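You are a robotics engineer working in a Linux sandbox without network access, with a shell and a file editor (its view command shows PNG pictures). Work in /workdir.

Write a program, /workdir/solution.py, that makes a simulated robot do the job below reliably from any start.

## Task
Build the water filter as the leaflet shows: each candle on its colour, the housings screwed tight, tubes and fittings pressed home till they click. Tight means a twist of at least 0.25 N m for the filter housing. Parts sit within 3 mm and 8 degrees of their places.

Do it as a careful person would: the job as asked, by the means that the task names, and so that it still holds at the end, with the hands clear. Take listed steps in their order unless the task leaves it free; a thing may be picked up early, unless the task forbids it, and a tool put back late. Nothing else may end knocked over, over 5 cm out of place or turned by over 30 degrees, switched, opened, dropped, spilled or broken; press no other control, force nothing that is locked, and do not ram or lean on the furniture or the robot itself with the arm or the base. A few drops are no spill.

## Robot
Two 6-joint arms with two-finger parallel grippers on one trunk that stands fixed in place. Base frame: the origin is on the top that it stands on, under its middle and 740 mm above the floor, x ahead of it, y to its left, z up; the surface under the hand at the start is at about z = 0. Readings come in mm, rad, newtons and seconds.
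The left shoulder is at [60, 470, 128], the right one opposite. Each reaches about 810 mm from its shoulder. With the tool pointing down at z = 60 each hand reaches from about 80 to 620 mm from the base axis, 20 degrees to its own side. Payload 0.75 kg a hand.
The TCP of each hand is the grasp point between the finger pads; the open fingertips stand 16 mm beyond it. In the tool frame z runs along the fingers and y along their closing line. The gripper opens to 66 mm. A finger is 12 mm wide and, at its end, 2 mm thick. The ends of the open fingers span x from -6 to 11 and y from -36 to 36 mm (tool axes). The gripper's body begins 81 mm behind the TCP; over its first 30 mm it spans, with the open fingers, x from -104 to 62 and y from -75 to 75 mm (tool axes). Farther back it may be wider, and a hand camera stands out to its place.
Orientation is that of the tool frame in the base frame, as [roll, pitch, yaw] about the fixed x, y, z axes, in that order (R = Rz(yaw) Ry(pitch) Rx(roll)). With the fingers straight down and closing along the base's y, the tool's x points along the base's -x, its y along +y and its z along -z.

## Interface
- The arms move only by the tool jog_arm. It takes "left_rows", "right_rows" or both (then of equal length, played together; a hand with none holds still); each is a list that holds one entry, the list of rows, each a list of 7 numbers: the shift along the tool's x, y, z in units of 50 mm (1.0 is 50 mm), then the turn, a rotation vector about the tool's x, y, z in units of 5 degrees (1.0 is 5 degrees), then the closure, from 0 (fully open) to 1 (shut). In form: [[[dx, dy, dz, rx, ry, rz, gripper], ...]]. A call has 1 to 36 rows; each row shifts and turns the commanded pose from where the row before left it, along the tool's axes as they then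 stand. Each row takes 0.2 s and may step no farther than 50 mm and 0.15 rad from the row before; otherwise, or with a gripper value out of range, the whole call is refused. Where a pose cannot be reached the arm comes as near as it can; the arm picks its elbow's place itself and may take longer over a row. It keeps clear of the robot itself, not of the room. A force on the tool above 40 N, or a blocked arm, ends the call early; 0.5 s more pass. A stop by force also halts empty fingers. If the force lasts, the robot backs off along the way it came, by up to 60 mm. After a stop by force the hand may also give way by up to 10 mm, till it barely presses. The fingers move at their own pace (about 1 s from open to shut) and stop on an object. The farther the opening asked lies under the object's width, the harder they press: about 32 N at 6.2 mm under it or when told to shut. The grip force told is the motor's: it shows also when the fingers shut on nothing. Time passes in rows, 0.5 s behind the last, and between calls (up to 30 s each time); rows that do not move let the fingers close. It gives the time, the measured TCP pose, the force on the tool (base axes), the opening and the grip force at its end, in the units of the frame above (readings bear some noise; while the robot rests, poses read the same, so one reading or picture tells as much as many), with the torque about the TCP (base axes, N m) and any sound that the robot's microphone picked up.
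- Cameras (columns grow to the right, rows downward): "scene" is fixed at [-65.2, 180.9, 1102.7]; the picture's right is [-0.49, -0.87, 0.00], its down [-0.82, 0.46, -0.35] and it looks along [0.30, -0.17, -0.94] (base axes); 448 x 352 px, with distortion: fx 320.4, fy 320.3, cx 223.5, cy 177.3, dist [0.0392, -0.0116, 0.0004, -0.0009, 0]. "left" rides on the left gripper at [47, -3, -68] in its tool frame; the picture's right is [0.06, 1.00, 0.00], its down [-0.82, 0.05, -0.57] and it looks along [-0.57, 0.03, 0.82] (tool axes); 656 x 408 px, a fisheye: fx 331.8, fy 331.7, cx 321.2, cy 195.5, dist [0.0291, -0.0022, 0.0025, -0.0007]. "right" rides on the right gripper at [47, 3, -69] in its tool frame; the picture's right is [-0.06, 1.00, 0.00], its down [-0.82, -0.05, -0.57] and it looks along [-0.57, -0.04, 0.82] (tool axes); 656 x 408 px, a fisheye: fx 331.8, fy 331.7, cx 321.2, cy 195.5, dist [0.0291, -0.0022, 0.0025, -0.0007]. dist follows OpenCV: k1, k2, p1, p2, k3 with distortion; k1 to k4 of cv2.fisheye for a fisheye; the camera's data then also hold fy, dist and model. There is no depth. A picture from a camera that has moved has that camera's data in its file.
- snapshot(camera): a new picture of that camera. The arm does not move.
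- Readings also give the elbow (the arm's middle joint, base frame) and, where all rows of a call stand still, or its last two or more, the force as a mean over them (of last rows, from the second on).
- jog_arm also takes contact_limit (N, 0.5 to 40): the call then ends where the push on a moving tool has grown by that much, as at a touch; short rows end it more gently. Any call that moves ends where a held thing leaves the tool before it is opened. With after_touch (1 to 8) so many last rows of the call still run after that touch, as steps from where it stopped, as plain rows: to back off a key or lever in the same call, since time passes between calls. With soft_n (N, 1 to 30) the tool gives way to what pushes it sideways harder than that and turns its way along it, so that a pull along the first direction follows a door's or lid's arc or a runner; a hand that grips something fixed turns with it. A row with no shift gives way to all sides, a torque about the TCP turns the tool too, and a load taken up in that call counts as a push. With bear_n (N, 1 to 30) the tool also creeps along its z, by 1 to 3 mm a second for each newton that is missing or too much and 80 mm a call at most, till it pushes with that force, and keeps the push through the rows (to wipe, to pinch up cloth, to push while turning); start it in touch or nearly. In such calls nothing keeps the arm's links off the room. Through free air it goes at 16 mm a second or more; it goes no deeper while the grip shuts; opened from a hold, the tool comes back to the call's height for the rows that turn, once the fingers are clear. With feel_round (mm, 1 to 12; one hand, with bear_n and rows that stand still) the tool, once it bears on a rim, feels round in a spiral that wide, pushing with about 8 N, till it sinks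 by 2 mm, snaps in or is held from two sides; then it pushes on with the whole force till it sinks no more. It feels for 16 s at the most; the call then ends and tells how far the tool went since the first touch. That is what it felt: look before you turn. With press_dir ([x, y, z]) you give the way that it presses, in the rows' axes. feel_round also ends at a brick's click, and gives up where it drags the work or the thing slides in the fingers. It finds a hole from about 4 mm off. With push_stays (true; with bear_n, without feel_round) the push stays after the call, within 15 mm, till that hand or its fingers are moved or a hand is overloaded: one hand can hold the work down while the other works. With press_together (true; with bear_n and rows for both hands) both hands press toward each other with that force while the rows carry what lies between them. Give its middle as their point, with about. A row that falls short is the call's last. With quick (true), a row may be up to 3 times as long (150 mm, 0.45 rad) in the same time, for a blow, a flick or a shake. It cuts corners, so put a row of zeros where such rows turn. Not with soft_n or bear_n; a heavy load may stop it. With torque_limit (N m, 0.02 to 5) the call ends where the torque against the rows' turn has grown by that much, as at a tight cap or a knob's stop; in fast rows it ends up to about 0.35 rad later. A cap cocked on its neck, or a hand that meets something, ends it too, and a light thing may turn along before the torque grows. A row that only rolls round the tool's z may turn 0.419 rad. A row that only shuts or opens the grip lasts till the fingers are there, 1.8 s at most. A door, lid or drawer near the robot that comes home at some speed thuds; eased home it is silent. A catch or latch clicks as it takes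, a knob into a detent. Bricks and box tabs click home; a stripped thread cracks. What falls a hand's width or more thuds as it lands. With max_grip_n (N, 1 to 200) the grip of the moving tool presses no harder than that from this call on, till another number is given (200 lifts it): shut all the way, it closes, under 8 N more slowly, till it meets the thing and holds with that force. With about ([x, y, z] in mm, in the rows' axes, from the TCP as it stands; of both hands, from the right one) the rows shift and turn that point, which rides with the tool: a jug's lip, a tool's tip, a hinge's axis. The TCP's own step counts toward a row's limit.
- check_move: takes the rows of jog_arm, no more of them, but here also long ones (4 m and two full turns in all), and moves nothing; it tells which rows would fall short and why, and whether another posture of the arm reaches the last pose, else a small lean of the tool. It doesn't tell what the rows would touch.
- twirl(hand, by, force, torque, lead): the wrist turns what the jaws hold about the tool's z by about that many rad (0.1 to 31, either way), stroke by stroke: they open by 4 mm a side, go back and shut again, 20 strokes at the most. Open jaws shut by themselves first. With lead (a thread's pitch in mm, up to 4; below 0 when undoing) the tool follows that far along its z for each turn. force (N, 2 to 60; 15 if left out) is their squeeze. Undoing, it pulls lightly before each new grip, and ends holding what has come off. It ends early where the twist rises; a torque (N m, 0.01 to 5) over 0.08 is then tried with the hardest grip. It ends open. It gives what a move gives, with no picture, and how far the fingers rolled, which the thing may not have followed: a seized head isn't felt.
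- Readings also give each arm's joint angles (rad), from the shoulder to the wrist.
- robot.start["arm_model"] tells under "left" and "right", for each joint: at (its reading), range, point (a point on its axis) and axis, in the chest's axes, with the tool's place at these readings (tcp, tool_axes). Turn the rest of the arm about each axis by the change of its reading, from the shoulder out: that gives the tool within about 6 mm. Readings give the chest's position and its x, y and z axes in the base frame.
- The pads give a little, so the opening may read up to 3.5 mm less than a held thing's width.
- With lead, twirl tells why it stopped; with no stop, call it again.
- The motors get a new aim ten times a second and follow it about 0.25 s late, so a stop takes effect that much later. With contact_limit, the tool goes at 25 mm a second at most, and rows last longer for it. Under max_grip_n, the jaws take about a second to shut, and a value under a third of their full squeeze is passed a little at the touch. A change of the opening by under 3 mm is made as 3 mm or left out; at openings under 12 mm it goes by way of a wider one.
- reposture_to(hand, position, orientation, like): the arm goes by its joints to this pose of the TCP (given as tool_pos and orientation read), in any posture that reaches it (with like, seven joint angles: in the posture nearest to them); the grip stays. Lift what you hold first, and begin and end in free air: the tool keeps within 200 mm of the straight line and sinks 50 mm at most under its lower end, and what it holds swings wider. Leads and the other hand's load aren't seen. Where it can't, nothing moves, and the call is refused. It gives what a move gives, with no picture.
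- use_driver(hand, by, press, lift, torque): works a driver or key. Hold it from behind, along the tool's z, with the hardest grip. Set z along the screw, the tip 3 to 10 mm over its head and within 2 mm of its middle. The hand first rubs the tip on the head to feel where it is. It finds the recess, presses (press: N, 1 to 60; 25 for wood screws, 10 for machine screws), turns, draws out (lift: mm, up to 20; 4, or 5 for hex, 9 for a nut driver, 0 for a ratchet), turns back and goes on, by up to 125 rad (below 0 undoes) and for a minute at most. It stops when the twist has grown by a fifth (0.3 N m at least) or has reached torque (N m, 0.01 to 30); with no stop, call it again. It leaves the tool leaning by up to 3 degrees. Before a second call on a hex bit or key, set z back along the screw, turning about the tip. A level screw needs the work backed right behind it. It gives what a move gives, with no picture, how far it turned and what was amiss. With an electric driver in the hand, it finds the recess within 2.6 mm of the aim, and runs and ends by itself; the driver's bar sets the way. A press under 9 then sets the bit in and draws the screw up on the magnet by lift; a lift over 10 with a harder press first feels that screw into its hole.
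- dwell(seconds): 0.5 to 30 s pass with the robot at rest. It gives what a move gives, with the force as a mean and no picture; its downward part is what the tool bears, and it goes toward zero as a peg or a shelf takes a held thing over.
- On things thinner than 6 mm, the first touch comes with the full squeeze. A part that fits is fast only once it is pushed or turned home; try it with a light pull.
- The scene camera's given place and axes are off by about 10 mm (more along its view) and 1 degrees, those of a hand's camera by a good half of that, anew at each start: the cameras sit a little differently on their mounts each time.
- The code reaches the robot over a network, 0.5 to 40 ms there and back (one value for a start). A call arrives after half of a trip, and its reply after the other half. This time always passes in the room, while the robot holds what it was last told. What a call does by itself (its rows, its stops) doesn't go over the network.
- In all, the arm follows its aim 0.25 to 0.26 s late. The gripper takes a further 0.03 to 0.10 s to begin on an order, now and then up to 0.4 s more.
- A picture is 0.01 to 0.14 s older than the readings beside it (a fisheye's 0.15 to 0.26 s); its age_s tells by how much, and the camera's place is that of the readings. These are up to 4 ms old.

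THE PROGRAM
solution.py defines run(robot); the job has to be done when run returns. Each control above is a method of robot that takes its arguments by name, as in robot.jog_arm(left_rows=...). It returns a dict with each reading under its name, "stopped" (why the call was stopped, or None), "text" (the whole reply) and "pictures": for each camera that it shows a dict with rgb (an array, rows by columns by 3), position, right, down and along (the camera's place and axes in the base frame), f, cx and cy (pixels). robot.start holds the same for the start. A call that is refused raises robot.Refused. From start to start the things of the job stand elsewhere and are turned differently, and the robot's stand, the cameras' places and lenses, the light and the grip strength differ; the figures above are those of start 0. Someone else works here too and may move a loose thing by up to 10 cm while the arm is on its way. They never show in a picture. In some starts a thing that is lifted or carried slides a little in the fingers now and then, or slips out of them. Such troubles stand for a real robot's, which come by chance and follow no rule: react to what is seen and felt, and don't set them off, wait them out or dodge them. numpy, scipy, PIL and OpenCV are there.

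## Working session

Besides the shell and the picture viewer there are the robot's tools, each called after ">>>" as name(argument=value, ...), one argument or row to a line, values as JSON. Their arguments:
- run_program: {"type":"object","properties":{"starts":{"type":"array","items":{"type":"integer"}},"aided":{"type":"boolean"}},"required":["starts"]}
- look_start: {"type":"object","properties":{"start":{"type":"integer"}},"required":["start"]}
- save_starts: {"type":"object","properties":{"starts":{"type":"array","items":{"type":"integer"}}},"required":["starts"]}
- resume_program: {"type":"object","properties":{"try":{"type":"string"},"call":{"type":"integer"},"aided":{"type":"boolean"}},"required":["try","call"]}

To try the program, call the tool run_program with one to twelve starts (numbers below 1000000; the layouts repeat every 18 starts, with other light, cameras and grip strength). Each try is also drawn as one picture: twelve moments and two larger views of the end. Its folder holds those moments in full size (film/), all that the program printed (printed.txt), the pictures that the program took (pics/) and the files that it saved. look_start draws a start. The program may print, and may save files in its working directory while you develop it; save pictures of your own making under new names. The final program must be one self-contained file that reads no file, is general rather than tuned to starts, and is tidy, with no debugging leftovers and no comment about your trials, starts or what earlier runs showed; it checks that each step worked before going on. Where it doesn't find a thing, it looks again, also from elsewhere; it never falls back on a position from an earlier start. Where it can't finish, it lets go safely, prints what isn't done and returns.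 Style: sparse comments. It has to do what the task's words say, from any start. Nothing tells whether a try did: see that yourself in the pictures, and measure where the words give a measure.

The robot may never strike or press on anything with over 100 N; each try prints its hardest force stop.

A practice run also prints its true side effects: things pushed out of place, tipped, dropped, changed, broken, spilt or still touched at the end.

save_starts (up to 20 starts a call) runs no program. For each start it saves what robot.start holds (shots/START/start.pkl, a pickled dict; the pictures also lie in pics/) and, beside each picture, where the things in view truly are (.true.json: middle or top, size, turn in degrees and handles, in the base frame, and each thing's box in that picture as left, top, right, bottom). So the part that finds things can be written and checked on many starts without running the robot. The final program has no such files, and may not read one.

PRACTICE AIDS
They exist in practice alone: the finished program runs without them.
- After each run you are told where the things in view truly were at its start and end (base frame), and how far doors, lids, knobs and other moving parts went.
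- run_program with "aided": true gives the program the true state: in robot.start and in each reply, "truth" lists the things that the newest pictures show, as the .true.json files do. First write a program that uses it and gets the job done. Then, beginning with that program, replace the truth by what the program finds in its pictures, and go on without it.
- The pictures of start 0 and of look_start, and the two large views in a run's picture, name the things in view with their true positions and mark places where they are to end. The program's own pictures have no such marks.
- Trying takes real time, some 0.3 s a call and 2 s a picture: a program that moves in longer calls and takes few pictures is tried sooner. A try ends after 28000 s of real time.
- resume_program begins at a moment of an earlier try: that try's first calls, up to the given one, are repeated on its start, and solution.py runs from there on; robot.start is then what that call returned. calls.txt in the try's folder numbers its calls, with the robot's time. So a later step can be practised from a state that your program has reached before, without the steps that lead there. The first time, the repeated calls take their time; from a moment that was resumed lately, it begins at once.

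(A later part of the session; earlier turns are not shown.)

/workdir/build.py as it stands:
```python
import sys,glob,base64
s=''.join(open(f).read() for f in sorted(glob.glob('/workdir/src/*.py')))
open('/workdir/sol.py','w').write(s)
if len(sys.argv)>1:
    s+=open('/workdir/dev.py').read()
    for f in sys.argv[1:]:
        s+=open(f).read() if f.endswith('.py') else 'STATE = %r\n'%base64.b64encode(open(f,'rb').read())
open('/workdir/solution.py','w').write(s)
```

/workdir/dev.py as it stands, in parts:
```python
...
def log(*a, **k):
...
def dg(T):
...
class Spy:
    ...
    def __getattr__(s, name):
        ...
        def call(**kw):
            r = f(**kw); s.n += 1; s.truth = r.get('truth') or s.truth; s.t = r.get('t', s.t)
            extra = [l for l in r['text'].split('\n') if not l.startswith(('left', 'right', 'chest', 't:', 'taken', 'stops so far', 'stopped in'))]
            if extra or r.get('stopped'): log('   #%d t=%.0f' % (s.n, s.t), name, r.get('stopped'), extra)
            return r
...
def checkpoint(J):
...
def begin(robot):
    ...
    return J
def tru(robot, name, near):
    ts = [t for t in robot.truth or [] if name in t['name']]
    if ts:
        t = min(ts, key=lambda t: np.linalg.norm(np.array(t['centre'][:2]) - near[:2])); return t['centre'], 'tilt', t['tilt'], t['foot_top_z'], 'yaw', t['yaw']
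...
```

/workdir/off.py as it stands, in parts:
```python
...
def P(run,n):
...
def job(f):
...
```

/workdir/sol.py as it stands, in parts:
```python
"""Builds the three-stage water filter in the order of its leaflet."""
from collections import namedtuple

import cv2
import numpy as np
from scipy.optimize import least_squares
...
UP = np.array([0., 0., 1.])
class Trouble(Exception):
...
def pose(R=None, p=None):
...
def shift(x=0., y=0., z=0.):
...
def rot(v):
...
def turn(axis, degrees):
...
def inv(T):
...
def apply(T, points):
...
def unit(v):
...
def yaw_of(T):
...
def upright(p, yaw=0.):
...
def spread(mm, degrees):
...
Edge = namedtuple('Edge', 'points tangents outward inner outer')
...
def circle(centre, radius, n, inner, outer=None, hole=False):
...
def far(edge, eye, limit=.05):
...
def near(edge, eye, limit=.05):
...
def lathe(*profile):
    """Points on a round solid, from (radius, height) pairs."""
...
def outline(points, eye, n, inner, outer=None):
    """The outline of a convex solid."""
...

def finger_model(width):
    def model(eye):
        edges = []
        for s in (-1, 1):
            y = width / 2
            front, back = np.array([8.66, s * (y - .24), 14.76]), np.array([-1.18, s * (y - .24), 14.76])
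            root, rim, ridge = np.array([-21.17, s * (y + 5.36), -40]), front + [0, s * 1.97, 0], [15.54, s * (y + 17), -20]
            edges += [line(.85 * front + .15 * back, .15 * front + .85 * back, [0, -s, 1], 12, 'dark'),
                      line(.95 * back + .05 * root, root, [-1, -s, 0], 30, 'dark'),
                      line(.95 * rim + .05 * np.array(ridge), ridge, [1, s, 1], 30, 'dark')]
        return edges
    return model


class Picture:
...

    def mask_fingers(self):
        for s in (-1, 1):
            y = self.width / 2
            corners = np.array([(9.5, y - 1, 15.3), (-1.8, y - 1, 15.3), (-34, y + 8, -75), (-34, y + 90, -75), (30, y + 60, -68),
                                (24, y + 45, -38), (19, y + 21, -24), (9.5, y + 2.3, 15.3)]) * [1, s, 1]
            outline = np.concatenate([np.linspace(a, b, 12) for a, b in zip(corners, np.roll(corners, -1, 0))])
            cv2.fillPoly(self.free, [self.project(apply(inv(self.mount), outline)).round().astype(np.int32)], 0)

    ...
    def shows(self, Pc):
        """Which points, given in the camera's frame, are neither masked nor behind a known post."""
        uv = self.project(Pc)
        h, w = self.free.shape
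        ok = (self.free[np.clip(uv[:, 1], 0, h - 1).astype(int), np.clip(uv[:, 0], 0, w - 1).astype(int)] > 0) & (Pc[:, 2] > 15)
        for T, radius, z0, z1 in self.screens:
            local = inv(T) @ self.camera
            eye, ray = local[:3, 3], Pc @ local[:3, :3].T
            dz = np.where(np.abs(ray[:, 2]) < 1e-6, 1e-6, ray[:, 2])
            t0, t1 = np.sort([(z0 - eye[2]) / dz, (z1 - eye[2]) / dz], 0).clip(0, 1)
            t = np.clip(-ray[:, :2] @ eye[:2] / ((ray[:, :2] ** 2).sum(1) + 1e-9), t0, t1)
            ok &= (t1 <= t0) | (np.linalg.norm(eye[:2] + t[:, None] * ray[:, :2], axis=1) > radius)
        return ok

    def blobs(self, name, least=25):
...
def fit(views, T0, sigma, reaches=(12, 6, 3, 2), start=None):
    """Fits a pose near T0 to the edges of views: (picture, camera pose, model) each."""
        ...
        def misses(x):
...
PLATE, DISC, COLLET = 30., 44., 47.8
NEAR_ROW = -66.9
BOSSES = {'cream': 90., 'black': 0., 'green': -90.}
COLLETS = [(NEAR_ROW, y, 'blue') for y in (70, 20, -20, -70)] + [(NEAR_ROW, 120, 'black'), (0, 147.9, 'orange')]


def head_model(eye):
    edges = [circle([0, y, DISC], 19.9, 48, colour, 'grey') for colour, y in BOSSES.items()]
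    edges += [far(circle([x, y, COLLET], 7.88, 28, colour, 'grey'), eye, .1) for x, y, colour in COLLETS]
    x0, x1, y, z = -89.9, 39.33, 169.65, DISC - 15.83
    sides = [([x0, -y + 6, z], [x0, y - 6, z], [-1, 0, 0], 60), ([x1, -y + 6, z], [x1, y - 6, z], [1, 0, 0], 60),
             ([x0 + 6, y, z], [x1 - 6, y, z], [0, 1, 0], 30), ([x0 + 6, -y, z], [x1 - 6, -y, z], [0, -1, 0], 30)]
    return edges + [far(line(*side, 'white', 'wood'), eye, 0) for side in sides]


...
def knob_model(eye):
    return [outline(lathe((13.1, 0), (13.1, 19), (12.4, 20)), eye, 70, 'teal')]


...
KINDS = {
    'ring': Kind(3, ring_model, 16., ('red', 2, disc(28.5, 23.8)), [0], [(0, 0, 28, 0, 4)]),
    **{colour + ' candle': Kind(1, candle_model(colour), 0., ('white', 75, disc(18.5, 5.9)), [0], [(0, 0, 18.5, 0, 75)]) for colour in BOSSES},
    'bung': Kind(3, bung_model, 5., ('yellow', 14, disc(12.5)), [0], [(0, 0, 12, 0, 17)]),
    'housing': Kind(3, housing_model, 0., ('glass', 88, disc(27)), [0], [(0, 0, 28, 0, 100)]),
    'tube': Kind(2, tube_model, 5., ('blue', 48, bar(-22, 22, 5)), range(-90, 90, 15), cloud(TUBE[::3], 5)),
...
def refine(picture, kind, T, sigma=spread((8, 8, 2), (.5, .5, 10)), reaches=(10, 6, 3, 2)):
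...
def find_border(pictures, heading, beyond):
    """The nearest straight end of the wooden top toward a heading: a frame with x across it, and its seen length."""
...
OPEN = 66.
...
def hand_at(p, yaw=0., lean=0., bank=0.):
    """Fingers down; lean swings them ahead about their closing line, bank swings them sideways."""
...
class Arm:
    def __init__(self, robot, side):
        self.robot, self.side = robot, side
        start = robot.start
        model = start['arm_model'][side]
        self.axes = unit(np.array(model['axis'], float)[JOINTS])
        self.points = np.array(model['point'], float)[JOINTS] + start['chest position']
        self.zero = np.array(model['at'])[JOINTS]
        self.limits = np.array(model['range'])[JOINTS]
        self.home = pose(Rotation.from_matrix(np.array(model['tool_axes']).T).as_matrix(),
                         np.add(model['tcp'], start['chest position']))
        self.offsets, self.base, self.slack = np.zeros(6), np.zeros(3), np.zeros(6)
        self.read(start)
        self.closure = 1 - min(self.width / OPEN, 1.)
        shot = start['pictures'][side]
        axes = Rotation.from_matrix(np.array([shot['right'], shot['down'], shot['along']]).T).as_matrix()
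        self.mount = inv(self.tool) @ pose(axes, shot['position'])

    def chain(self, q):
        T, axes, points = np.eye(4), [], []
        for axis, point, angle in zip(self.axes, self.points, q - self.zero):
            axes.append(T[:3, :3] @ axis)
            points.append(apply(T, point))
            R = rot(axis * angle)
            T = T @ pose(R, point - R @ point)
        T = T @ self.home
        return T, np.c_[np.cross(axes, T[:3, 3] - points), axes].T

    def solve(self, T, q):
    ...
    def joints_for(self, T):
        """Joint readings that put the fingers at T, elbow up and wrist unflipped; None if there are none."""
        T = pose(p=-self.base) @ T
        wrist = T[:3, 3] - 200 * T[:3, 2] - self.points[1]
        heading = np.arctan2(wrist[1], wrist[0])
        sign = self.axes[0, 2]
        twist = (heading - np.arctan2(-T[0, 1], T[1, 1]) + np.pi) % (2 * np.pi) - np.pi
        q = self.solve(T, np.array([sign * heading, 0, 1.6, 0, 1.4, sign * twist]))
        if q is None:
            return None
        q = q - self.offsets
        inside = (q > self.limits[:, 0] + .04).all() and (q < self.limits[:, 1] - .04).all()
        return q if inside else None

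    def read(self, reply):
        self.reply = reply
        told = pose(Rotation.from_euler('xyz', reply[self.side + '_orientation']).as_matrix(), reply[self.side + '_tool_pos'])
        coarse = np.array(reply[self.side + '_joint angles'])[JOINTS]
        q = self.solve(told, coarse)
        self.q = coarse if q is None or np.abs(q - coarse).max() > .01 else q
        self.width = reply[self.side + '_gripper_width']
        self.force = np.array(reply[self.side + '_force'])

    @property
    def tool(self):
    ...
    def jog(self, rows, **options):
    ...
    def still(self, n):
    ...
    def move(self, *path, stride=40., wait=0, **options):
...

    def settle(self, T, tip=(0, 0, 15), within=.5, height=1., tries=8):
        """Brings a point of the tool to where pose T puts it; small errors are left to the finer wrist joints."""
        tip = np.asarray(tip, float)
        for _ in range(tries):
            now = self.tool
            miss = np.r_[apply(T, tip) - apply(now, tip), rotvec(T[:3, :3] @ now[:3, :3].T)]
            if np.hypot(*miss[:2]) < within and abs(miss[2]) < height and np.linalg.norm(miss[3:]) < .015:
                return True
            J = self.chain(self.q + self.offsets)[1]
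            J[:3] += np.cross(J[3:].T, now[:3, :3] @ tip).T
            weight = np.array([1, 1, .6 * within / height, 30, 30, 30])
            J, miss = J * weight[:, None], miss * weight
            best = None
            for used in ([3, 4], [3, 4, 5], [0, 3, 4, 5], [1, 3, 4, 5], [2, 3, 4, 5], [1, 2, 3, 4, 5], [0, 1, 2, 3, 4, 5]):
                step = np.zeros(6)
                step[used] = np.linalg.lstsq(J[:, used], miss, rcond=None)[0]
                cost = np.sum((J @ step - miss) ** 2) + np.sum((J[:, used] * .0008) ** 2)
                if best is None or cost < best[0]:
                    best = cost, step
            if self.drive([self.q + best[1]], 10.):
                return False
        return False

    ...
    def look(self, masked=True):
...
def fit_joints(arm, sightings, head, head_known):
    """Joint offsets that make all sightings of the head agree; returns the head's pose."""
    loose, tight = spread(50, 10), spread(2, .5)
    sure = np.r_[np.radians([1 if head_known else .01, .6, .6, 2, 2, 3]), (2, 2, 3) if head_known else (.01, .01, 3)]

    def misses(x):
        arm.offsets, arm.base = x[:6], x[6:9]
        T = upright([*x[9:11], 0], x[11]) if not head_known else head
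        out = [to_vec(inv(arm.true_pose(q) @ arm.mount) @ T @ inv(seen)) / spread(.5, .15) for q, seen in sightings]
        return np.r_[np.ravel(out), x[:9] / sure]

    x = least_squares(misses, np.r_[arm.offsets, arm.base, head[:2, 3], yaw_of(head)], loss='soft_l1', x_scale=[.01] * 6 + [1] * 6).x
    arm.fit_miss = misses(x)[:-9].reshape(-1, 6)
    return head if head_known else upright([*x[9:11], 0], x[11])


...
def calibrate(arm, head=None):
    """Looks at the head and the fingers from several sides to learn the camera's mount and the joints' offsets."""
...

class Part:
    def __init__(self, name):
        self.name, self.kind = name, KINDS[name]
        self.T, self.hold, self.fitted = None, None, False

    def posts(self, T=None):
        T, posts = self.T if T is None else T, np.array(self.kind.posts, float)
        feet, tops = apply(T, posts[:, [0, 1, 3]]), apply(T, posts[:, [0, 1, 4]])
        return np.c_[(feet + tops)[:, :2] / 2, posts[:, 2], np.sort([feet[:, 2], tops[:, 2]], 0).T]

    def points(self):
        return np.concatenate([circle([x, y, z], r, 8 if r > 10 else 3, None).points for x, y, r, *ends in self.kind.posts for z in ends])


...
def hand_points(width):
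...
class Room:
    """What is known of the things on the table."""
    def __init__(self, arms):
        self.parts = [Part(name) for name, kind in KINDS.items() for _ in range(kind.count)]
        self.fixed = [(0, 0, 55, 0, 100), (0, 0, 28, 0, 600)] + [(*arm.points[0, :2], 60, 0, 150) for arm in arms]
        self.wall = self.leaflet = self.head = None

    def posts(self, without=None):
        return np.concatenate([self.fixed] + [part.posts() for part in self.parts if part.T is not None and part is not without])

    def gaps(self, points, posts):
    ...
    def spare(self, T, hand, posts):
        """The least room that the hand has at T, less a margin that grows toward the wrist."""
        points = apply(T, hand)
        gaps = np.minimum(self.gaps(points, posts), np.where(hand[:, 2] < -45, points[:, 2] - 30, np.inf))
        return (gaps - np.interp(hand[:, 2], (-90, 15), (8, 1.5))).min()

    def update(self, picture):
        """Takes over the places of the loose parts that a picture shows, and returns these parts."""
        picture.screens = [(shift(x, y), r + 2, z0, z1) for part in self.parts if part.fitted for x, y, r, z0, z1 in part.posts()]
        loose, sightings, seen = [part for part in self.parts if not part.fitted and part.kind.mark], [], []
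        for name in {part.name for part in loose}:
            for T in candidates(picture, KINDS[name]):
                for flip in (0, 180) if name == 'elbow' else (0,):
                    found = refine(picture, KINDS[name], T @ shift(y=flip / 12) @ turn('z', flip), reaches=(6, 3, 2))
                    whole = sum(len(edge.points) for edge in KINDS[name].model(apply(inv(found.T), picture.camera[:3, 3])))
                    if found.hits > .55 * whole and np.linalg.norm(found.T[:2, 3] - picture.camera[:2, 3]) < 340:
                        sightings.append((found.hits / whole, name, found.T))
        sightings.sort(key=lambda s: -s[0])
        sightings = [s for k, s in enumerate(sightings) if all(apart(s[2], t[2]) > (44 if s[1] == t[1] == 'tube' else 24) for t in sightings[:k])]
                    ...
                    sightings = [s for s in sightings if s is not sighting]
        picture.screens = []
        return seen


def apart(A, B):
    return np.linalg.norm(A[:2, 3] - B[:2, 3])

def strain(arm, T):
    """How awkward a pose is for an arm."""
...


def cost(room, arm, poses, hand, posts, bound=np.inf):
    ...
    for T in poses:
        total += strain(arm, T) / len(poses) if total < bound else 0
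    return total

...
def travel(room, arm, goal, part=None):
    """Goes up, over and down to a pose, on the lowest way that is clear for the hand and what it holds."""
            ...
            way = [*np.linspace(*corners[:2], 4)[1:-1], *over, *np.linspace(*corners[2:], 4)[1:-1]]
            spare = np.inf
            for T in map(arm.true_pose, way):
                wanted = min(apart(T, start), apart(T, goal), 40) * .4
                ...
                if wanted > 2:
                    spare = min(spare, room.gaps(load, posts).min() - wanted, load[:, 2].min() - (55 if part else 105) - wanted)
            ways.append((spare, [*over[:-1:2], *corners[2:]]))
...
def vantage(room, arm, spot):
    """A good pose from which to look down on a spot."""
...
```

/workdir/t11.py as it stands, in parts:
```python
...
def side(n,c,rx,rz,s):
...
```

View /workdir/v/sc0.png

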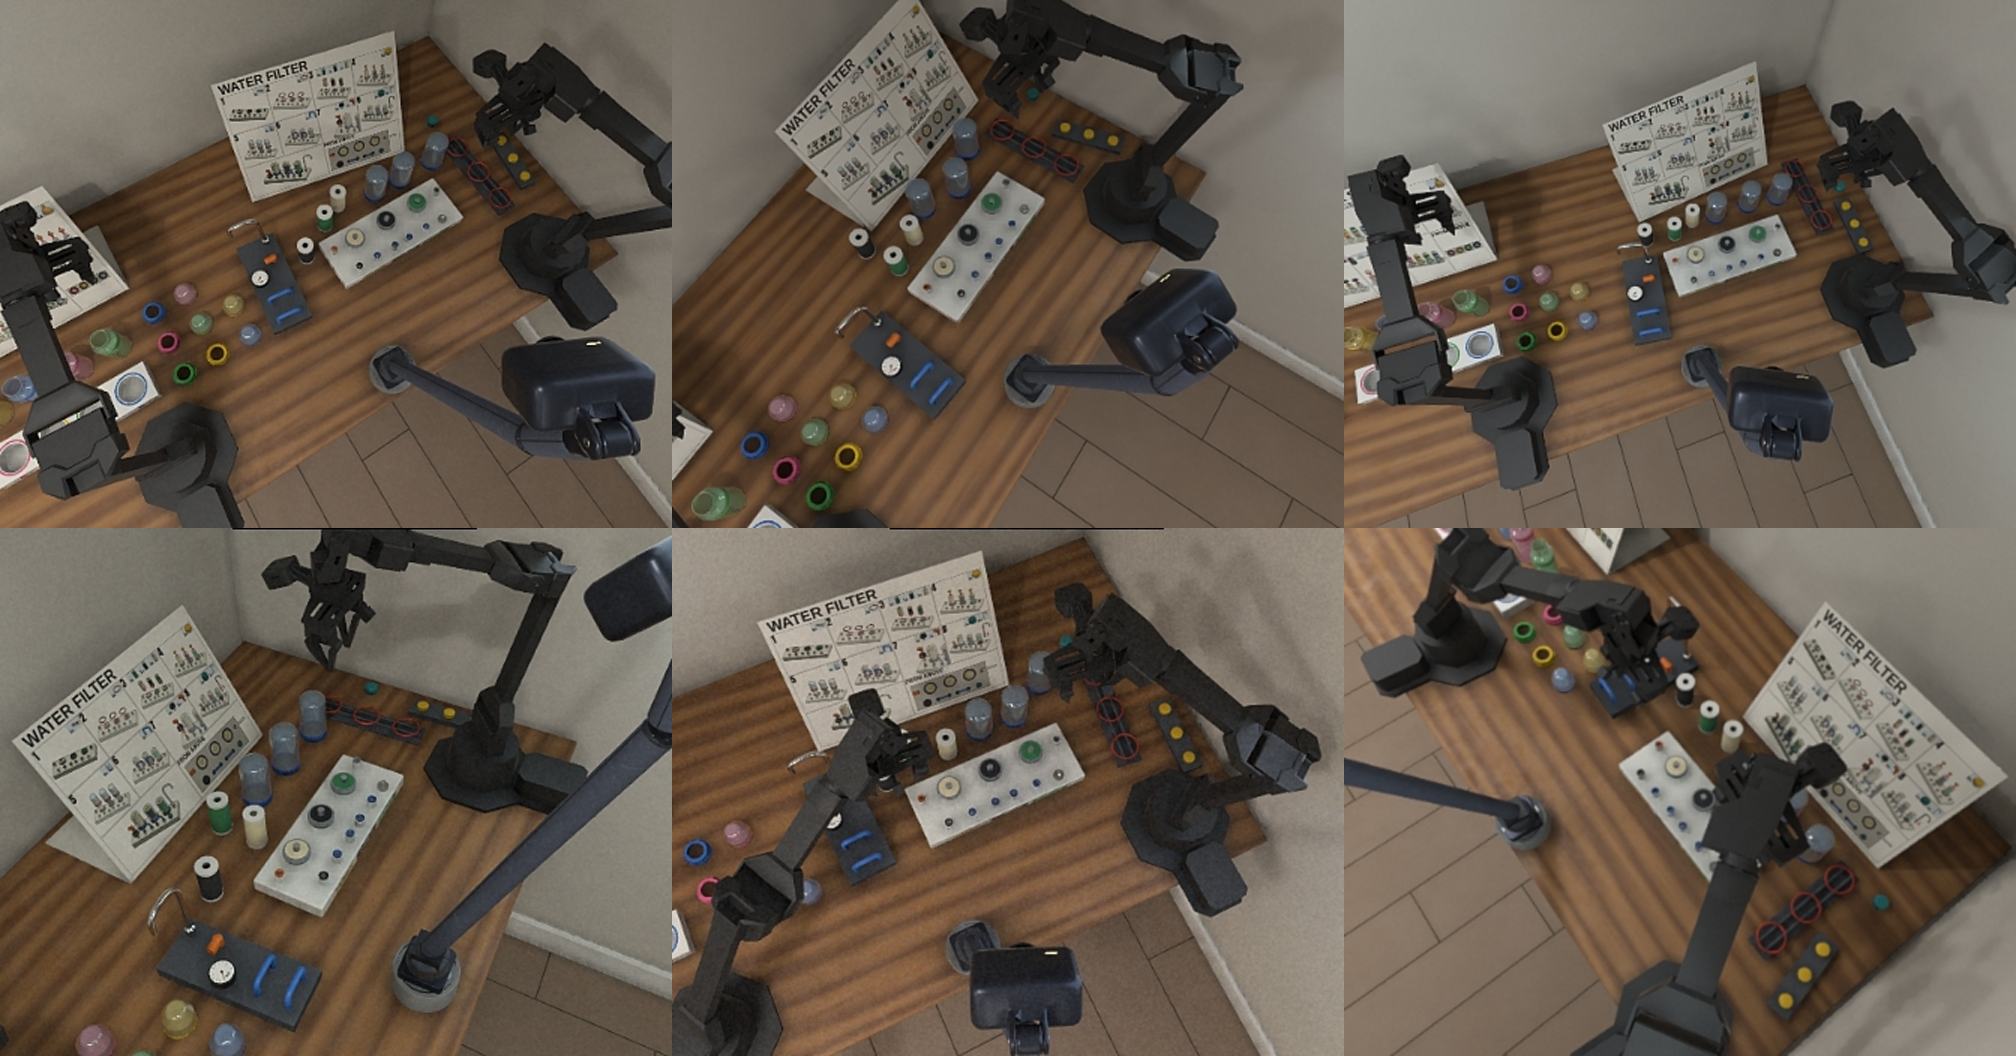

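```bash
cd /workdir
python3 - <<'E'
def sub(f,a,b,n=1):
    s=open(f).read(); assert s.count(a)>=1,(f,a); open(f,'w').write(s.replace(a,b))
A,B,C,D,R='src/a_vision.py','src/b_kit.py','src/c_arm.py','src/d_calib.py','src/e_room.py'
sub(A,'''def finger_model(width):''','''def placed(model, T):
    back, R = inv(T), T[:3, :3].T
    return lambda eye: [Edge(apply(T, e.points), e.tangents @ R, e.outward @ R, *e[3:]) for e in model(apply(back, eye))]


def finger_model(width):''')
sub(A,'''    def mask_fingers(self):''','''    def behind(self, posts):
        """The same picture, without what these posts hide."""
        picture = copy(self)
        picture.screens = posts
        return picture

    def mask_fingers(self):''')
sub(A,'from collections import namedtuple\n','from collections import namedtuple\nfrom copy import copy\nfrom itertools import product\n')
sub(A,'''        for T, radius, z0, z1 in self.screens:
            local = inv(T) @ self.camera
            eye, ray = local[:3, 3], Pc @ local[:3, :3].T
            dz = np.where(np.abs(ray[:, 2]) < 1e-6, 1e-6, ray[:, 2])
            t0, t1 = np.sort([(z0 - eye[2]) / dz, (z1 - eye[2]) / dz], 0).clip(0, 1)
            t = np.clip(-ray[:, :2] @ eye[:2] / ((ray[:, :2] ** 2).sum(1) + 1e-9), t0, t1)
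            ok &= (t1 <= t0) | (np.linalg.norm(eye[:2] + t[:, None] * ray[:, :2], axis=1) > radius)
        return ok
''','''        if len(self.screens):
            C, (x, y, radius, z0, z1) = self.camera, np.transpose(self.screens)
            dx, dy, dz = (C[:3, :3] @ Pc.T + 1e-9)[..., None]
            x, y = x - C[0, 3], y - C[1, 3]
            t0, t1 = np.sort([(z0 - C[2, 3]) / dz, (z1 - C[2, 3]) / dz], 0).clip(0, 1)
            t = np.clip((dx * x + dy * y) / (dx * dx + dy * dy), t0, t1)
            ok &= ((t1 <= t0) | (np.hypot(t * dx - x, t * dy - y) > radius)).all(1)
        return ok
''')
sub(B,'''    x0, x1, y, z = -89.9''','''    edges.append(far(circle([0, -147.9, COLLET], 5.3, 20, 'grey', 'dark', hole=True), eye, .1))
    x0, x1, y, z = -89.9''')
sub(B,'''

def head_model(eye):''','''
HEAD_POSTS = ([(0, y, 23.5, PLATE, DISC) for y in BOSSES.values()] + [(0, y, 6, DISC, 56) for y in BOSSES.values()] +
              [(x, y, 8, PLATE, COLLET) for x, y, _ in COLLETS] + [(0, -147.9, 8, PLATE, COLLET), (NEAR_ROW, -120, 3, PLATE, 46)])


def head_model(eye):''')
sub(B,"'orange')]\n\nHEAD","'orange')]\nHEAD")
sub(B,'''    return [outline(lathe((13.1, 0), (13.1, 19), (12.4, 20)), eye, 70, 'teal')]''','''    return [far(circle([0, 0, 19.5], 13, 70, 'teal'), eye, 0), near(circle([0, 0, 0], 13, 40, None), eye, 0)]''')
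sub(D,'''    arm.fit_miss = misses(x)[:-9].reshape(-1, 6)
''','''    arm.offsets, arm.base = x[:6], x[6:9]
''')
sub(C,'''    def chain(self, q):
        T, axes, points = np.eye(4), [], []
        for axis, point, angle in zip(self.axes, self.points, q - self.zero):
            axes.append(T[:3, :3] @ axis)
            points.append(apply(T, point))
            R = rot(axis * angle)
            T = T @ pose(R, point - R @ point)
        T = T @ self.home
        return T, np.c_[np.cross(axes, T[:3, 3] - points), axes].T
''','''    def links(self, q):
        T, axes, points = np.eye(4), [], []
        for axis, point, angle in zip(self.axes, self.points, q - self.zero):
            axes.append(T[:3, :3] @ axis)
            points.append(apply(T, point))
            R = rot(axis * angle)
            T = T @ pose(R, point - R @ point)
        return T @ self.home, np.array(axes), np.array(points)

    def chain(self, q):
        T, axes, points = self.links(q)
        return T, np.c_[np.cross(axes, T[:3, 3] - points), axes].T

    def bones(self, q):
        """The crook of the upper arm, and points along the forearm."""
        _, axes, points = self.links(q)
        crook = points[1] + .98 * rot(-.2 * axes[1]) @ (points[2] - points[1])
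        return np.r_[[crook], np.linspace(points[2], points[4], 5)]
''')
sub(C,'''        self.force = np.array(reply[self.side + '_force'])
''','''        self.force, self.torque = np.array(reply[self.side + '_force']), np.array(reply[self.side + '_torque'])
        self.heard += reply.get('heard') or ''
''')
sub(C,'''        self.read(start)
''','''        self.heard = ''
        self.read(start)
''')
sub(R,'''        T, posts = self.T if T is None else T, np.array(self.kind.posts, float)
        feet, tops = apply(T, posts[:, [0, 1, 3]]), apply(T, posts[:, [0, 1, 4]])
        return np.c_[(feet + tops)[:, :2] / 2, posts[:, 2], np.sort([feet[:, 2], tops[:, 2]], 0).T]
''','''        return posts_at(self.T if T is None else T, self.kind.posts)
''')
sub(R,'''class Part:''','''def posts_at(T, posts):
    posts = np.array(posts, float)
    feet, tops = apply(T, posts[:, [0, 1, 3]]), apply(T, posts[:, [0, 1, 4]])
    return np.c_[(feet + tops)[:, :2] / 2, posts[:, 2], np.sort([feet[:, 2], tops[:, 2]], 0).T]


class Part:''')
sub(R,'''        return np.concatenate([self.fixed] + [part.posts() for part in self.parts if part.T is not None and part is not without])
''','''        others = [part.posts() for part in self.parts if part.T is not None and part.hold is None and part is not without]
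        return np.concatenate([self.fixed, posts_at(self.head, HEAD_POSTS), *others])

    def screens(self, without=None):
        """The fitted parts, as posts that hide what lies behind them."""
        return [post + [0, 0, 1, 0, 0] for part in self.parts if part.fitted and part.name != 'ring' and part is not without for post in part.posts()]
''')
sub(R,'''        picture.screens = [(shift(x, y), r + 2, z0, z1) for part in self.parts if part.fitted for x, y, r, z0, z1 in part.posts()]
        loose, sightings, seen = [part for part in self.parts if not part.fitted and part.kind.mark], [], []
''','''        picture, sightings, seen = picture.behind(self.screens()), [], []
        loose = [part for part in self.parts if not part.fitted and part.hold is None and part.kind.mark]
''')
sub(R,'''        picture.screens = []
        return seen
''','''        rings = [part.T for part in seen if part.name == 'ring']
        if len(rings) > 1:
            self.rack_yaw = np.degrees(np.arctan2(*(rings[0] - rings[1])[1::-1, 3]))
        for T in rings:
            T[:] = upright(T[:3, 3], self.rack_yaw)
        return seen
''')
sub(R,'''        self.wall = self.leaflet = self.head = None
''','''        self.wall = self.leaflet = self.head = None
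        self.rack_yaw = 0.
''')
sub(R,"points[:, 2] - 30, np.inf))","points[:, 2] - 35, np.inf))")
sub(R,'''def strain(arm, T):''','''def strain(room, arm, T):''')
sub(R,'''    if q is None:
        return np.inf
    cramped''','''    if q is None or room.elbow_room(arm, q) < 0:
        return np.inf
    cramped''')
sub(R,'''strain(arm, T) / len''','''strain(room, arm, T) / len''')
sub(R,'''    def update(self, picture):''','''    def elbow_room(self, arm, q):
        return self.gaps(arm.bones(q), np.array(self.fixed[:2])).min() - 45

    def update(self, picture):''')
sub(R,'''            spare = np.inf
            for T in map''','''            spare = min(room.elbow_room(arm, q) for q in way)
            for T in map''')
sub(R,"load[:, 2].min() - (55 if part else 105) - wanted)","load[:, 2].min() - 100 - wanted)")
E
cat > src/f_job.py <<'E'


# ---------------------------------------------------------------- taking parts

# How a part is held. low: height of the lowest fingertip on it; bite: from the fingertips to the middle of the contact;
# draw: the lift that frees it from its stand; spots: where the part's axis may lie in the tool.
Hold = namedtuple('Hold', 'low bite width opening draw yaws leans banks spots squeeze', defaults=((0,), ((3.75, 0),), 200))
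ROUND = range(-180, 180, 15)
HOLDS = {
    'ring': Hold(-.4, 3, 3.6, 17, 10, (0, 15, -15, 30, -30, 180, 165, -165, 150, -150), (0,), spots=((3.75, 26.1), (3.75, -26.1)), squeeze=14),
    'candle': Hold(50, 12, 36.5, 56, 10, ROUND, (0, 10, 20, 30, 40)),
    'bung': Hold(10.5, 4, 22.5, 38, 18, ROUND, (0, 15, -15, 25, -25, 35, -35)),
    'housing': Hold(66, 12, 53, 66, 10, ROUND, (0, 8, 16, 24), spots=((1, 0),)),
    'tube': Hold(39, 8, 9, 28, 26, (90, -90), (0, 10, 20, 30, 40), (0, 10, -10, 20, -20)),
    'gauge': Hold(27.5, 7, 39, 56, 26, ROUND, (0, 10, 20, 30, 40)),
    'elbow': Hold(25, 8, 15, 32, 26, (90, -90), (0, 10, 20, 30, 40)),
    'knob': Hold(4, 7, 25, 42, 10, ROUND, (0, 15, -15, 25, -25, 35, -35)),
    'spout': Hold(122, 14, 8, 30, 26, (-90,), (0, 7, 14, 20)),
}

# How a part goes in. level: its foot when seated; entry: how far above that it meets its socket; keyed: its turn matters.
Socket = namedtuple('Socket', 'level entry clicks keyed')
SOCKETS = {
    'ring': Socket(PLATE, 14, False, False),
    'candle': Socket(DISC, 12, False, False),
    'bung': Socket(111, 8, False, False),
    'housing': Socket(34, 94, False, False),
    'tube': Socket(PLATE, 18, True, False),
    'gauge': Socket(PLATE, 18, True, True),
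    'elbow': Socket(PLATE, 18, True, True),
    'knob': Socket(36.5, 10, False, False),
    'spout': Socket(PLATE, 18, True, True),
}
PITCH, TURNS, TIGHT = 3., 3., .6


def grasp_pose(hold, yaw, lean, bank, spot):
    height = hold.low + hold.bite * np.cos(np.radians(lean)) + 5 * np.sin(np.radians(abs(lean)))
    return hand_at([0, 0, height], yaw, lean, bank) @ shift(-spot[0], -spot[1], hold.bite - 15)


def downward(arm):
    return [float(v) for v in -arm.tool[2, :3]]


class Job:
    def __init__(self, robot):
        self.robot = robot
        self.right, self.left = Arm(robot, 'right'), Arm(robot, 'left')
        self.room = Room([self.right, self.left])
        self.loads = {self.right: None, self.left: None}
        self.busy = None

    def park(self, arm):
        part = self.loads[arm]
        travel(self.room, arm, hand_at([280, np.sign(arm.points[0, 1]) * 400, 290 if part else 260]), part)

    def use(self, arm):
        if self.busy not in (None, arm):
            self.park(self.busy)
        self.busy = arm

    def prepare(self):
        room, right, left = self.room, self.right, self.left
        left.move(hand_at([280, 400, 280]))
        room.head = calibrate(right)
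        right.closure, pictures = 0., []
        for spot, yaw, lean in (((330, -60, 225), 20, 12), ((350, -280, 230), 0, 15), ((400, -420, 230), 0, 10),
                                ((270, -400, 230), -85, 12), ((170, -350, 220), -90, 22)):
            right.move(hand_at(spot, yaw, lean), wait=1)
            pictures.append(right.look())
        right.move(hand_at([280, -400, 260]))
        room.wall = find_border(pictures[3:], -90, 450)[0]
        leaflet, length = find_border(pictures[:3], 0, room.head[0, 3] + 70)
        room.leaflet = None if leaflet is None else (leaflet, max(425 - length / 2, length / 2))
        calibrate(left, room.head)
        left.closure = 0.
        for spot, yaw, lean in (((340, 200, 225), -60, 5), ((170, 180, 225), -60, 5)):
            left.move(hand_at(spot, yaw, lean), wait=1)
            pictures.append(left.look())
        left.move(hand_at([280, 400, 260]))
        for picture in pictures:
            room.update(picture)

    def plan(self, arm, part, place):
        """The best way to hold a part, and its place on the head turned to suit that."""
        hold, posts, best = HOLDS[part.sort], self.room.posts(part), (np.inf, None, None)
        wide, narrow = hand_points(hold.opening), hand_points(min(hold.width + 10, OPEN))
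        for bank, lean, spot in product(hold.banks, hold.leans, hold.spots):
            slant = (lean / 14) ** 2 + (bank / 10) ** 2
            if slant > best[0]:
                continue
            grasps, picks, places = [grasp_pose(hold, yaw, lean, bank, spot) for yaw in hold.yaws], [], []
            for G in grasps:
                A, B = part.T @ G, self.room.head @ place @ G
                picks.append(cost(self.room, arm, [A, A @ shift(z=-25), A @ shift(z=-50), shift(z=hold.draw + 15) @ A], wide, posts, best[0]))
                places.append(cost(self.room, arm, [B, shift(z=SOCKETS[part.sort].entry + 18) @ B], narrow, posts, best[0]))
            i, j = (np.argmin(np.add(picks, places)),) * 2 if SOCKETS[part.sort].keyed else (np.argmin(picks), np.argmin(places))
            if slant + picks[i] + places[j] < best[0]:
                best = slant + picks[i] + places[j], grasps[i], place @ turn('z', hold.yaws[j] - hold.yaws[i])
                self.chosen = arm.side, hold.yaws[i], hold.yaws[j], lean, bank, spot, round(float(picks[i]), 1), round(float(places[j]), 1)  #dev
        return best

    def find(self, arm, part):
        """Looks where the part was last seen, then around there, then over the whole table."""
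        spots = [np.array([x, y]) for y in (-180, -330, -30, -480, 120, -570) for x in (420, 280, 160, 540)]
        if part.T is not None:
            last = part.T[:2, 3]
            spots = [last + step for step in ((0, 0), (-80, 0), (80, 0), (0, 80), (0, -80))] + sorted(spots, key=lambda s: np.linalg.norm(s - last))
        arm.closure = 0.
        for k, spot in enumerate(spots):
            T = vantage(self.room, arm, spot)
            if T is not None:
                travel(self.room, arm, T)
                if part in self.room.update(arm.look()):
                    return
                log(' not seen', self.robot.n, spot)
            if k == 4:
                part.T = None
        raise Trouble('no %s is found' % part.name)

    def track(self, arm, part, sigma):
        """Sees again where a part stands that the hand is about to take."""
        found = refine(arm.look().behind(self.room.screens(part)), part.kind, part.T, sigma, (20, 10, 6, 3, 2))
        log(' track', self.robot.n, dg(inv(part.T) @ found.T), found.hits, found.tried)
        if found.hits < max(.33 * found.tried, 12):
            raise Trouble('the %s is not where it was' % part.name)
        part.T = found.T

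    def take(self, arm, part, G):
        hold = HOLDS[part.sort]
        arm.closure = 1 - hold.opening / OPEN
        travel(self.room, arm, part.T @ G @ shift(z=-50))
        self.track(arm, part, spread((8, 8, .5), (.3, .3, 0.01 if hold.yaws is ROUND or part.sort == 'ring' else 8)))
        for back in (28, 8):
            arm.reach(part.T @ G @ shift(z=-back), stride=12)
        self.track(arm, part, spread((2, 2, .5), (.3, .3, 0.01 if hold.yaws is ROUND or part.sort == 'ring' else 2)))
        arm.settle(part.T @ G, within=1.3, height=.7, tries=5)
        log(' at', dg(inv(part.T @ G) @ arm.tool))
        part.hold = inv(arm.tool) @ part.T
        part.hold = shift(y=-apply(part.hold @ G, [0, 0, 15 - hold.bite])[1]) @ part.hold
        self.loads[arm] = part
        arm.grip(0, max_grip_n=hold.squeeze)
        log(' width', arm.width, arm.reply[arm.side + '_finger_force'])
        self.check_hold(arm)
        arm.reach(shift(z=hold.draw + 15) @ arm.tool, stride=8)
        self.check_hold(arm)

    def check_hold(self, arm):
        part = self.loads[arm]
        if abs(arm.width - HOLDS[part.sort].width) > min(4, .5 * HOLDS[part.sort].width):
            raise Trouble('the %s is not in the fingers' % part.name)

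    def see_hold(self, arm, picture):
        """Learns how the part lies in the fingers now."""
        self.check_hold(arm)
        part, pads = self.loads[arm], shift(4, 0, 7)
        model = placed(part.kind.model, inv(pads) @ part.hold)
        sigma = spread(1, 3) if part.sort == 'ring' else spread((1, .3, 1), (.3, 2, .5))
        found = fit([(picture, picture.camera, model)], arm.tool @ pads, sigma, (16, 10, 6, 3, 2))
        log(' hand', self.robot.n, dg(inv(arm.tool @ pads) @ found.T), found.hits, found.tried)
        if found.hits > .3 * found.tried:
            part.hold = inv(arm.tool) @ found.T @ inv(pads) @ part.hold
        part.T = arm.tool @ part.hold

    def see_head(self, picture, part):
        """The head as it stands in this picture, which is truer close by than the arm's own reckoning."""
        room = self.room
        picture = picture.behind(room.screens(part) + ([] if part.sort == 'ring' else list(part.posts() + [0, 0, 1, 0, 0])))
        found = fit([(picture, picture.camera, head_model)], room.head, spread((3, 3, 1), (.15, .15, .5)), (14, 8, 5, 3, 2))
        log(' head', dg(inv(room.head) @ found.T), found.hits, found.tried)
        if found.hits < max(.35 * found.tried, 15):
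            raise Trouble('the head is not where it was')
        return found.T

    def hover(self, arm, place, height):
        """Holds the part over its place; returns that place as seen from there."""
        part = self.loads[arm]
        arm.reach(shift(z=height) @ self.room.head @ place @ inv(part.hold), stride=10)
        picture = arm.look()
        self.see_hold(arm, picture)
        return self.see_head(picture, part) @ place

    def enter(self, arm, place):
        """Brings the held part into its socket."""
        part = self.loads[arm]
        entry = SOCKETS[part.sort].entry
        travel(self.room, arm, shift(z=entry + 18) @ self.room.head @ place @ inv(part.hold), part)
        for attempt in range(6):
            seat = self.hover(arm, place, entry + 8)
            arm.settle(seat @ shift(z=entry + 2.5) @ inv(part.hold), part.hold[:3, 3])
            log(' over', self.robot.n, dg(inv(seat) @ arm.tool @ part.hold))
            arm.move(seat @ shift(z=max(entry - 8, 1)) @ inv(part.hold), stride=3.5, wait=1)
            for feel in (False, True):
                if feel:
                    arm.push(5, bear_n=9, feel_round=4, press_dir=downward(arm))
                log(' in', feel, dg(inv(seat) @ arm.tool @ part.hold), arm.force)
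                self.see_hold(arm, arm.look())
                off = inv(seat) @ part.T
                log(' seen', dg(off), nt(self, part, seat))
                if off[2, 3] < entry - 4.5 and np.hypot(*off[:2, 3]) < 4:
                    return seat
            arm.move(shift(z=12) @ arm.tool, stride=6)
        raise Trouble('the %s does not go in' % part.name)

    def press(self, arm, seat):
        part = self.loads[arm]
        for force in (8, 12, 16, 20, 24, 28):
            arm.push(7, bear_n=force, press_dir=downward(arm))
            depth = (inv(seat) @ arm.tool @ part.hold)[2, 3]
            log(' press', force, dg(inv(seat) @ arm.tool @ part.hold), arm.force, arm.heard)
            if 'snap' in arm.heard or depth < -6:
                break

    def hook(self, arm, place):
        """Hooks the ring's far side over its boss and draws it snug, so that it falls home when let go."""
        part = self.loads[arm]
        grip = unit(apply(inv(part.hold), [3.75, 0, 13]) * [1, 1, 0])
        dip = pose(p=26 * grip) @ pose(rot(np.radians(9) * np.cross(grip, UP))) @ pose(p=-26 * grip)
        travel(self.room, arm, shift(z=44) @ self.room.head @ place @ dip @ inv(part.hold), part)
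        seat = self.hover(arm, place @ dip, 32) @ inv(dip)
        level = DISC - PLATE + 3 - apply(inv(part.hold), [3.75, 0, 15])[2]
        for slack, height, within in ((3.5, 9, 1.), (3.5, 0, 1.5), (-.8, 0, .6)):
            arm.settle(seat @ pose(p=(level + height) * UP - slack * grip) @ dip @ inv(part.hold), part.hold[:3, 3], within, 1., 5)
            log(' hook', self.robot.n, dg(inv(seat) @ arm.tool @ part.hold), grip, arm.force)
        self.check_hold(arm)
        return seat

    def cover(self, arm, place):
        """Lowers a housing over its candle onto the thread."""
        part = self.loads[arm]
        travel(self.room, arm, shift(z=112) @ self.room.head @ place @ inv(part.hold), part)
        seat = self.hover(arm, place, 104)
        arm.settle(seat @ shift(z=97) @ inv(part.hold), part.hold[:3, 3], 1.5, 3)
        for height in (75, 45):
            arm.reach(seat @ shift(z=height) @ inv(part.hold), stride=8)
        seat = self.hover(arm, place, 20)
        arm.settle(seat @ shift(z=14) @ inv(part.hold), part.hold[:3, 3], .6, 2)
        log(' over', self.robot.n, dg(inv(seat) @ arm.tool @ part.hold), arm.force)
        arm.move(seat @ shift(z=6) @ inv(part.hold), stride=3, wait=1)
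        log(' in', dg(inv(seat) @ arm.tool @ part.hold), arm.force)
        return seat

    def screw(self, arm, seat):
        """Turns a housing down stroke by stroke: briskly at first, slowly near the end of its thread."""
        heading = np.degrees(np.arctan2(*(seat[:3, 3] - arm.points[1])[1::-1]))
        turned, stroke, brisk = 0., 2.4, 2 * np.pi * TURNS - .9
        while turned < 2 * np.pi * (TURNS + 3):
            start = hand_at(apply(seat, [0, 0, 83 + PITCH * max(TURNS - turned / 2 / np.pi, 0)]), heading + np.degrees(stroke / 2))
            arm.reach(start)
            arm.settle(start, (0, 0, 0), 1, 3, 3)
            if abs(arm.grip(0, max_grip_n=200) - HOLDS['housing'].width) > 4:
                raise Trouble('the housing is not in the fingers')
            first, stopped = arm.q[5], None
            quick = np.clip(brisk - turned, 0, stroke)
            for angle, step in ((quick, .3), (stroke - quick, .035)):
                n = int(np.ceil(angle / step))
                if n and not stopped:
                    row = [0., 0., float(PITCH * angle / n / 2 / np.pi / 50), 0., 0., float(np.degrees(angle / n) / 5), 1.]
                    stopped = arm.jog([row] * n, torque_limit=.2)['stopped']
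            turned += arm.q[5] - first
            log(' turn', self.robot.n, round(np.degrees(turned)), dg(inv(start) @ arm.tool), arm.force, arm.torque, nt(self, 'housing', seat))
            if stopped:
                for _ in range(12):
                    arm.jog([[0., 0., 0., 0., 0., .15, 1.]] + arm.still(3))
                    log('   tight', dg(inv(start) @ arm.tool), arm.torque, nt(self, 'housing', seat))
                    if arm.torque[2] > TIGHT:
                        arm.grip(OPEN)
                        return
            arm.grip(OPEN)
        raise Trouble('the housing does not come tight')

    def let_go(self, arm):
        part = self.loads[arm]
        part.T, part.hold, self.loads[arm] = arm.tool @ part.hold, None, None
        arm.grip(min(max(arm.width, HOLDS[part.sort].width) + 13, OPEN))

    def inspect(self, arm, part, place):
        arm.move(shift(z=40) @ arm.tool, stride=10)
        arm.grip(OPEN)
        picture = arm.look()
        part.T = self.room.head @ place
        seat = self.see_head(picture, part) @ place
        screens = self.room.screens(part) + list(posts_at(seat @ inv(place), HEAD_POSTS)) if part.sort == 'ring' else []
        found = refine(picture.behind(screens), part.kind, seat, spread(3, 4))
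        log(' AFTER', self.robot.n, dg(inv(seat) @ found.T), found.hits, found.tried, nt(self, part, seat), arm.heard)
        head = seat @ inv(place)
        if part.sort == 'housing':
            self.room.head = upright(head[:3, 3] * [1, 1, 0], yaw_of(head))

    def fetch(self, arm, part, place):
        log('=====', part.name, arm.side, self.robot.n, self.robot.t)
        self.use(arm)
        self.find(arm, part)
        effort, G, place = self.plan(arm, part, place)
        log(' plan', self.chosen)
        if effort > 400:
            raise Trouble('the %s cannot be reached' % part.name)
        self.take(arm, part, G)
        return place

    def install(self, arm, name, x, y):
        part = next(part for part in self.room.parts if part.name == name and not part.fitted)
        place = shift(x, y, SOCKETS[part.sort].level)
        if part.hold is None:
            place = self.fetch(arm, part, place)
        self.use(arm)
        arm.heard = ''
        if part.sort == 'ring':
            self.hook(arm, place)
        elif part.sort == 'housing':
            seat = self.cover(arm, place)
        else:
            self.press(arm, self.enter(arm, place))
        self.let_go(arm)
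        if part.sort == 'housing':
            self.screw(arm, seat)
        self.inspect(arm, part, place)
        part.fitted = True

    def pass_spout(self):
        """The left hand stands the spout in the empty inlet, where the right hand can reach it."""
        spout, rest = self.room.parts[-1], shift(0, 147.9, PLATE + 1) @ turn('z', 20)
        self.fetch(self.left, spout, rest)
        self.enter(self.left, rest)
        self.left.move(shift(z=-5) @ self.left.tool, stride=3)
        self.let_go(self.left)
        self.inspect(self.left, spout, rest)
        self.use(self.right)
        G = self.plan(self.right, spout, shift(0, -147.9, PLATE) @ turn('z', 180))[1]
        self.take(self.right, spout, G)

    def steps(self):
        right, left = self.right, self.left
        for name in ('ring', 'candle', 'bung', 'housing'):
            for colour, y in BOSSES.items():
                yield right, colour + ' candle' if name == 'candle' else name, 0, y
        yield from ((right, 'tube', NEAR_ROW, -45), (right, 'tube', NEAR_ROW, 45), (left, 'elbow', 0, 147.9), (left, 'gauge', NEAR_ROW, 120),
                    (right, 'spout', 0, -147.9), (right, 'knob', NEAR_ROW, -120))
E
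cat > ed.py <<'E'
A,B,C,D,R,F=['/workdir/src/'+n for n in ('a_vision.py','b_kit.py','c_arm.py','d_calib.py','e_room.py','f_job.py')]
def sub(f,a,b):
    s=open(f).read(); assert s.count(a)==1,(f,s.count(a),a); open(f,'w').write(s.replace(a,b))
def between(f,a,z,b):
    s=open(f).read(); assert s.count(a)==1,(f,s.count(a),a); i=s.index(a); j=s.index(z,i+len(a)) if z else len(s); open(f,'w').write(s[:i]+b+s[j:])
E
python3 - <<'E'
from ed import *
sub(C,'''    def settle(self''','''    def reach(self, T, **options):
        if self.move(T, **options):
            raise Trouble('the %s arm was stopped' % self.side)

    def push(self, rows, **options):
        self.jog(self.still(rows), **options)
        self.slack = np.zeros(6)

    def settle(self''')
sub(R,"self.name, self.kind = name, KINDS[name]","self.name, self.sort, self.kind = name, name.split()[-1], KINDS[name]")
sub(R,'''        return seen


def apart''','''        return seen + self.read_tray(picture, seen)

    def read_tray(self, picture, seen):
        """The gauge and the elbow tell how their tray is turned, and where in it the spout stands."""
        gauge, elbow, spout = (next(part for part in self.parts if part.name == name) for name in ('gauge', 'elbow', 'spout'))
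        if gauge in seen and elbow in seen and abs(apart(gauge.T, elbow.T) - 60.4) < 6:
            self.tray_yaw = np.degrees(np.arctan2(*(elbow.T - gauge.T)[1::-1, 3])) + 53.4
        if gauge not in seen:
            return []
        gauge.T = upright(gauge.T[:3, 3], self.tray_yaw)
        if spout.fitted or spout.hold is not None:
            return []
        guess = gauge.T @ shift(86, -48.5, 0) @ turn('x', -2.5)
        found = refine(picture, spout.kind, guess, spread((2, 2, .5), (1, 1, 3)))
        if found.hits > 45 and found.hits > .5 * found.tried:
            spout.T = found.T
            return [spout]
        if spout.T is None:
            spout.T = guess
        return []


def apart''')
sub(R,"self.rack_yaw = 0.\n","self.rack_yaw = self.tray_yaw = 0.\n")
sub(F,"place = shift(x, y, SOCKETS[part.sort].level)","place = shift(x, y, SOCKETS[part.sort].level) @ turn('z', 180 * (name == 'spout'))")
s=open('dev.py').read(); s=s[:s.index('def tru(')]+'''TN={'cream candle':'sediment','black candle':'carbon','green candle':'mineral'}
def nt(J,name,T):
    name=getattr(name,'name',name); name=TN.get(name,name)
    ts=[t for t in J.robot.truth or [] if name in t['name']]
    if ts:
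        t=min(ts,key=lambda t:np.linalg.norm(np.array(t['centre'][:2])-T[:2,3])); return 'TRUE %s z%s tilt %s yaw %s'%(t['centre'][:2],t['foot_top_z'],t['tilt'],t['yaw'])
    return ''
'''
s=s.replace("'stopped in'))]","'stopped in', 'hardest press'))]").replace("name, r.get('stopped'), extra)","name, (r.get('stopped') or '').split('; the comm')[0], extra)")
open('dev.py','w').write(s)
s=open('build.py').read()
s=s.replace("open('/workdir/sol.py','w').write(s)\n","clean=''.join(l for l in s.splitlines(True) if not l.strip().startswith('log(') and not l.rstrip().endswith('#dev'))\nopen('/workdir/sol.py','w').write(s+'\\ndef log(*a): pass\\ndef nt(*a): pass\\n')\nif len(sys.argv)==1: s=clean\n")
open('build.py','w').write(s)
E
cat > exp.py <<'E'
def run(robot):
    J=begin(robot)
E
python3 build.py exp.py && cat > t1.py <<'E'
from off import *
import time
for st in (12,3):
    J=job(f'runs/019_start{st}/s0061.pkl'); room=J.room
    for p in room.parts: p.T=None
    ims=[]
    for n in (25,28,31,34,37,56,59):
        p=P(f'019_start{st}',n); t=time.time(); print(n,[q.name for q in room.update(p)],round(time.time()-t,1))
    print(room.tray_yaw,room.rack_yaw,dg(inv(room.parts[-4].T)@room.parts[-1].T))
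E
python3 t1.py
```

```text
25 ['cream candle', 'housing', 'green candle', 'housing'] 0.9
28 ['green candle', 'housing', 'cream candle', 'housing', 'bung', 'ring', 'bung', 'housing'] 0.8
31 ['ring', 'bung', 'knob'] 0.9
34 ['ring', 'bung', 'knob', 'bung', 'ring', 'ring', 'bung'] 0.6
37 ['bung', 'ring', 'ring', 'ring'] 0.6
56 ['green candle', 'gauge', 'tube', 'black candle', 'elbow', 'tube'] 1.1
59 ['gauge', 'tube', 'black candle', 'tube', 'elbow', 'spout'] 1.0
10.375808710023016 -177.0830626980824 [ 83.46 -48.93  -0.08  -3.13  -0.55  -0.35]
25 ['black candle', 'housing', 'elbow', 'cream candle', 'green candle', 'gauge'] 0.9
28 ['black candle', 'green candle', 'housing', 'cream candle', 'housing', 'housing', 'ring'] 0.9
31 ['ring', 'housing', 'green candle'] 0.8
34 ['housing', 'ring', 'ring', 'ring', 'knob', 'bung', 'bung'] 0.6
37 ['bung', 'ring', 'ring', 'bung', 'housing', 'ring', 'bung'] 0.6
56 ['gauge', 'elbow', 'black candle', 'tube', 'tube', 'spout'] 0.9
59 ['gauge', 'black candle', 'tube', 'tube', 'elbow', 'spout'] 0.9
1.0991128768270144 179.980341610692 [ 84.45 -49.6   -0.03  -3.09  -0.17  -0.25]
```

```bash
cd /workdir && sed -i "s/shift(86, -48.5, 0) @ turn('x', -2.5)/shift(84, -49.3, 0) @ turn('x', -3)/" src/e_room.py && cat > exp.py <<'E'
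def run(robot):
    J=begin(robot)
    try:
        for arm,name,x,y in J.steps():
            if name=='elbow': J.pass_spout()
            J.install(arm,name,x,y); checkpoint(J)
        J.park(J.right)
    except Exception: log(traceback.format_exc())
E
python3 build.py exp.py
```

```text
(no output)
```

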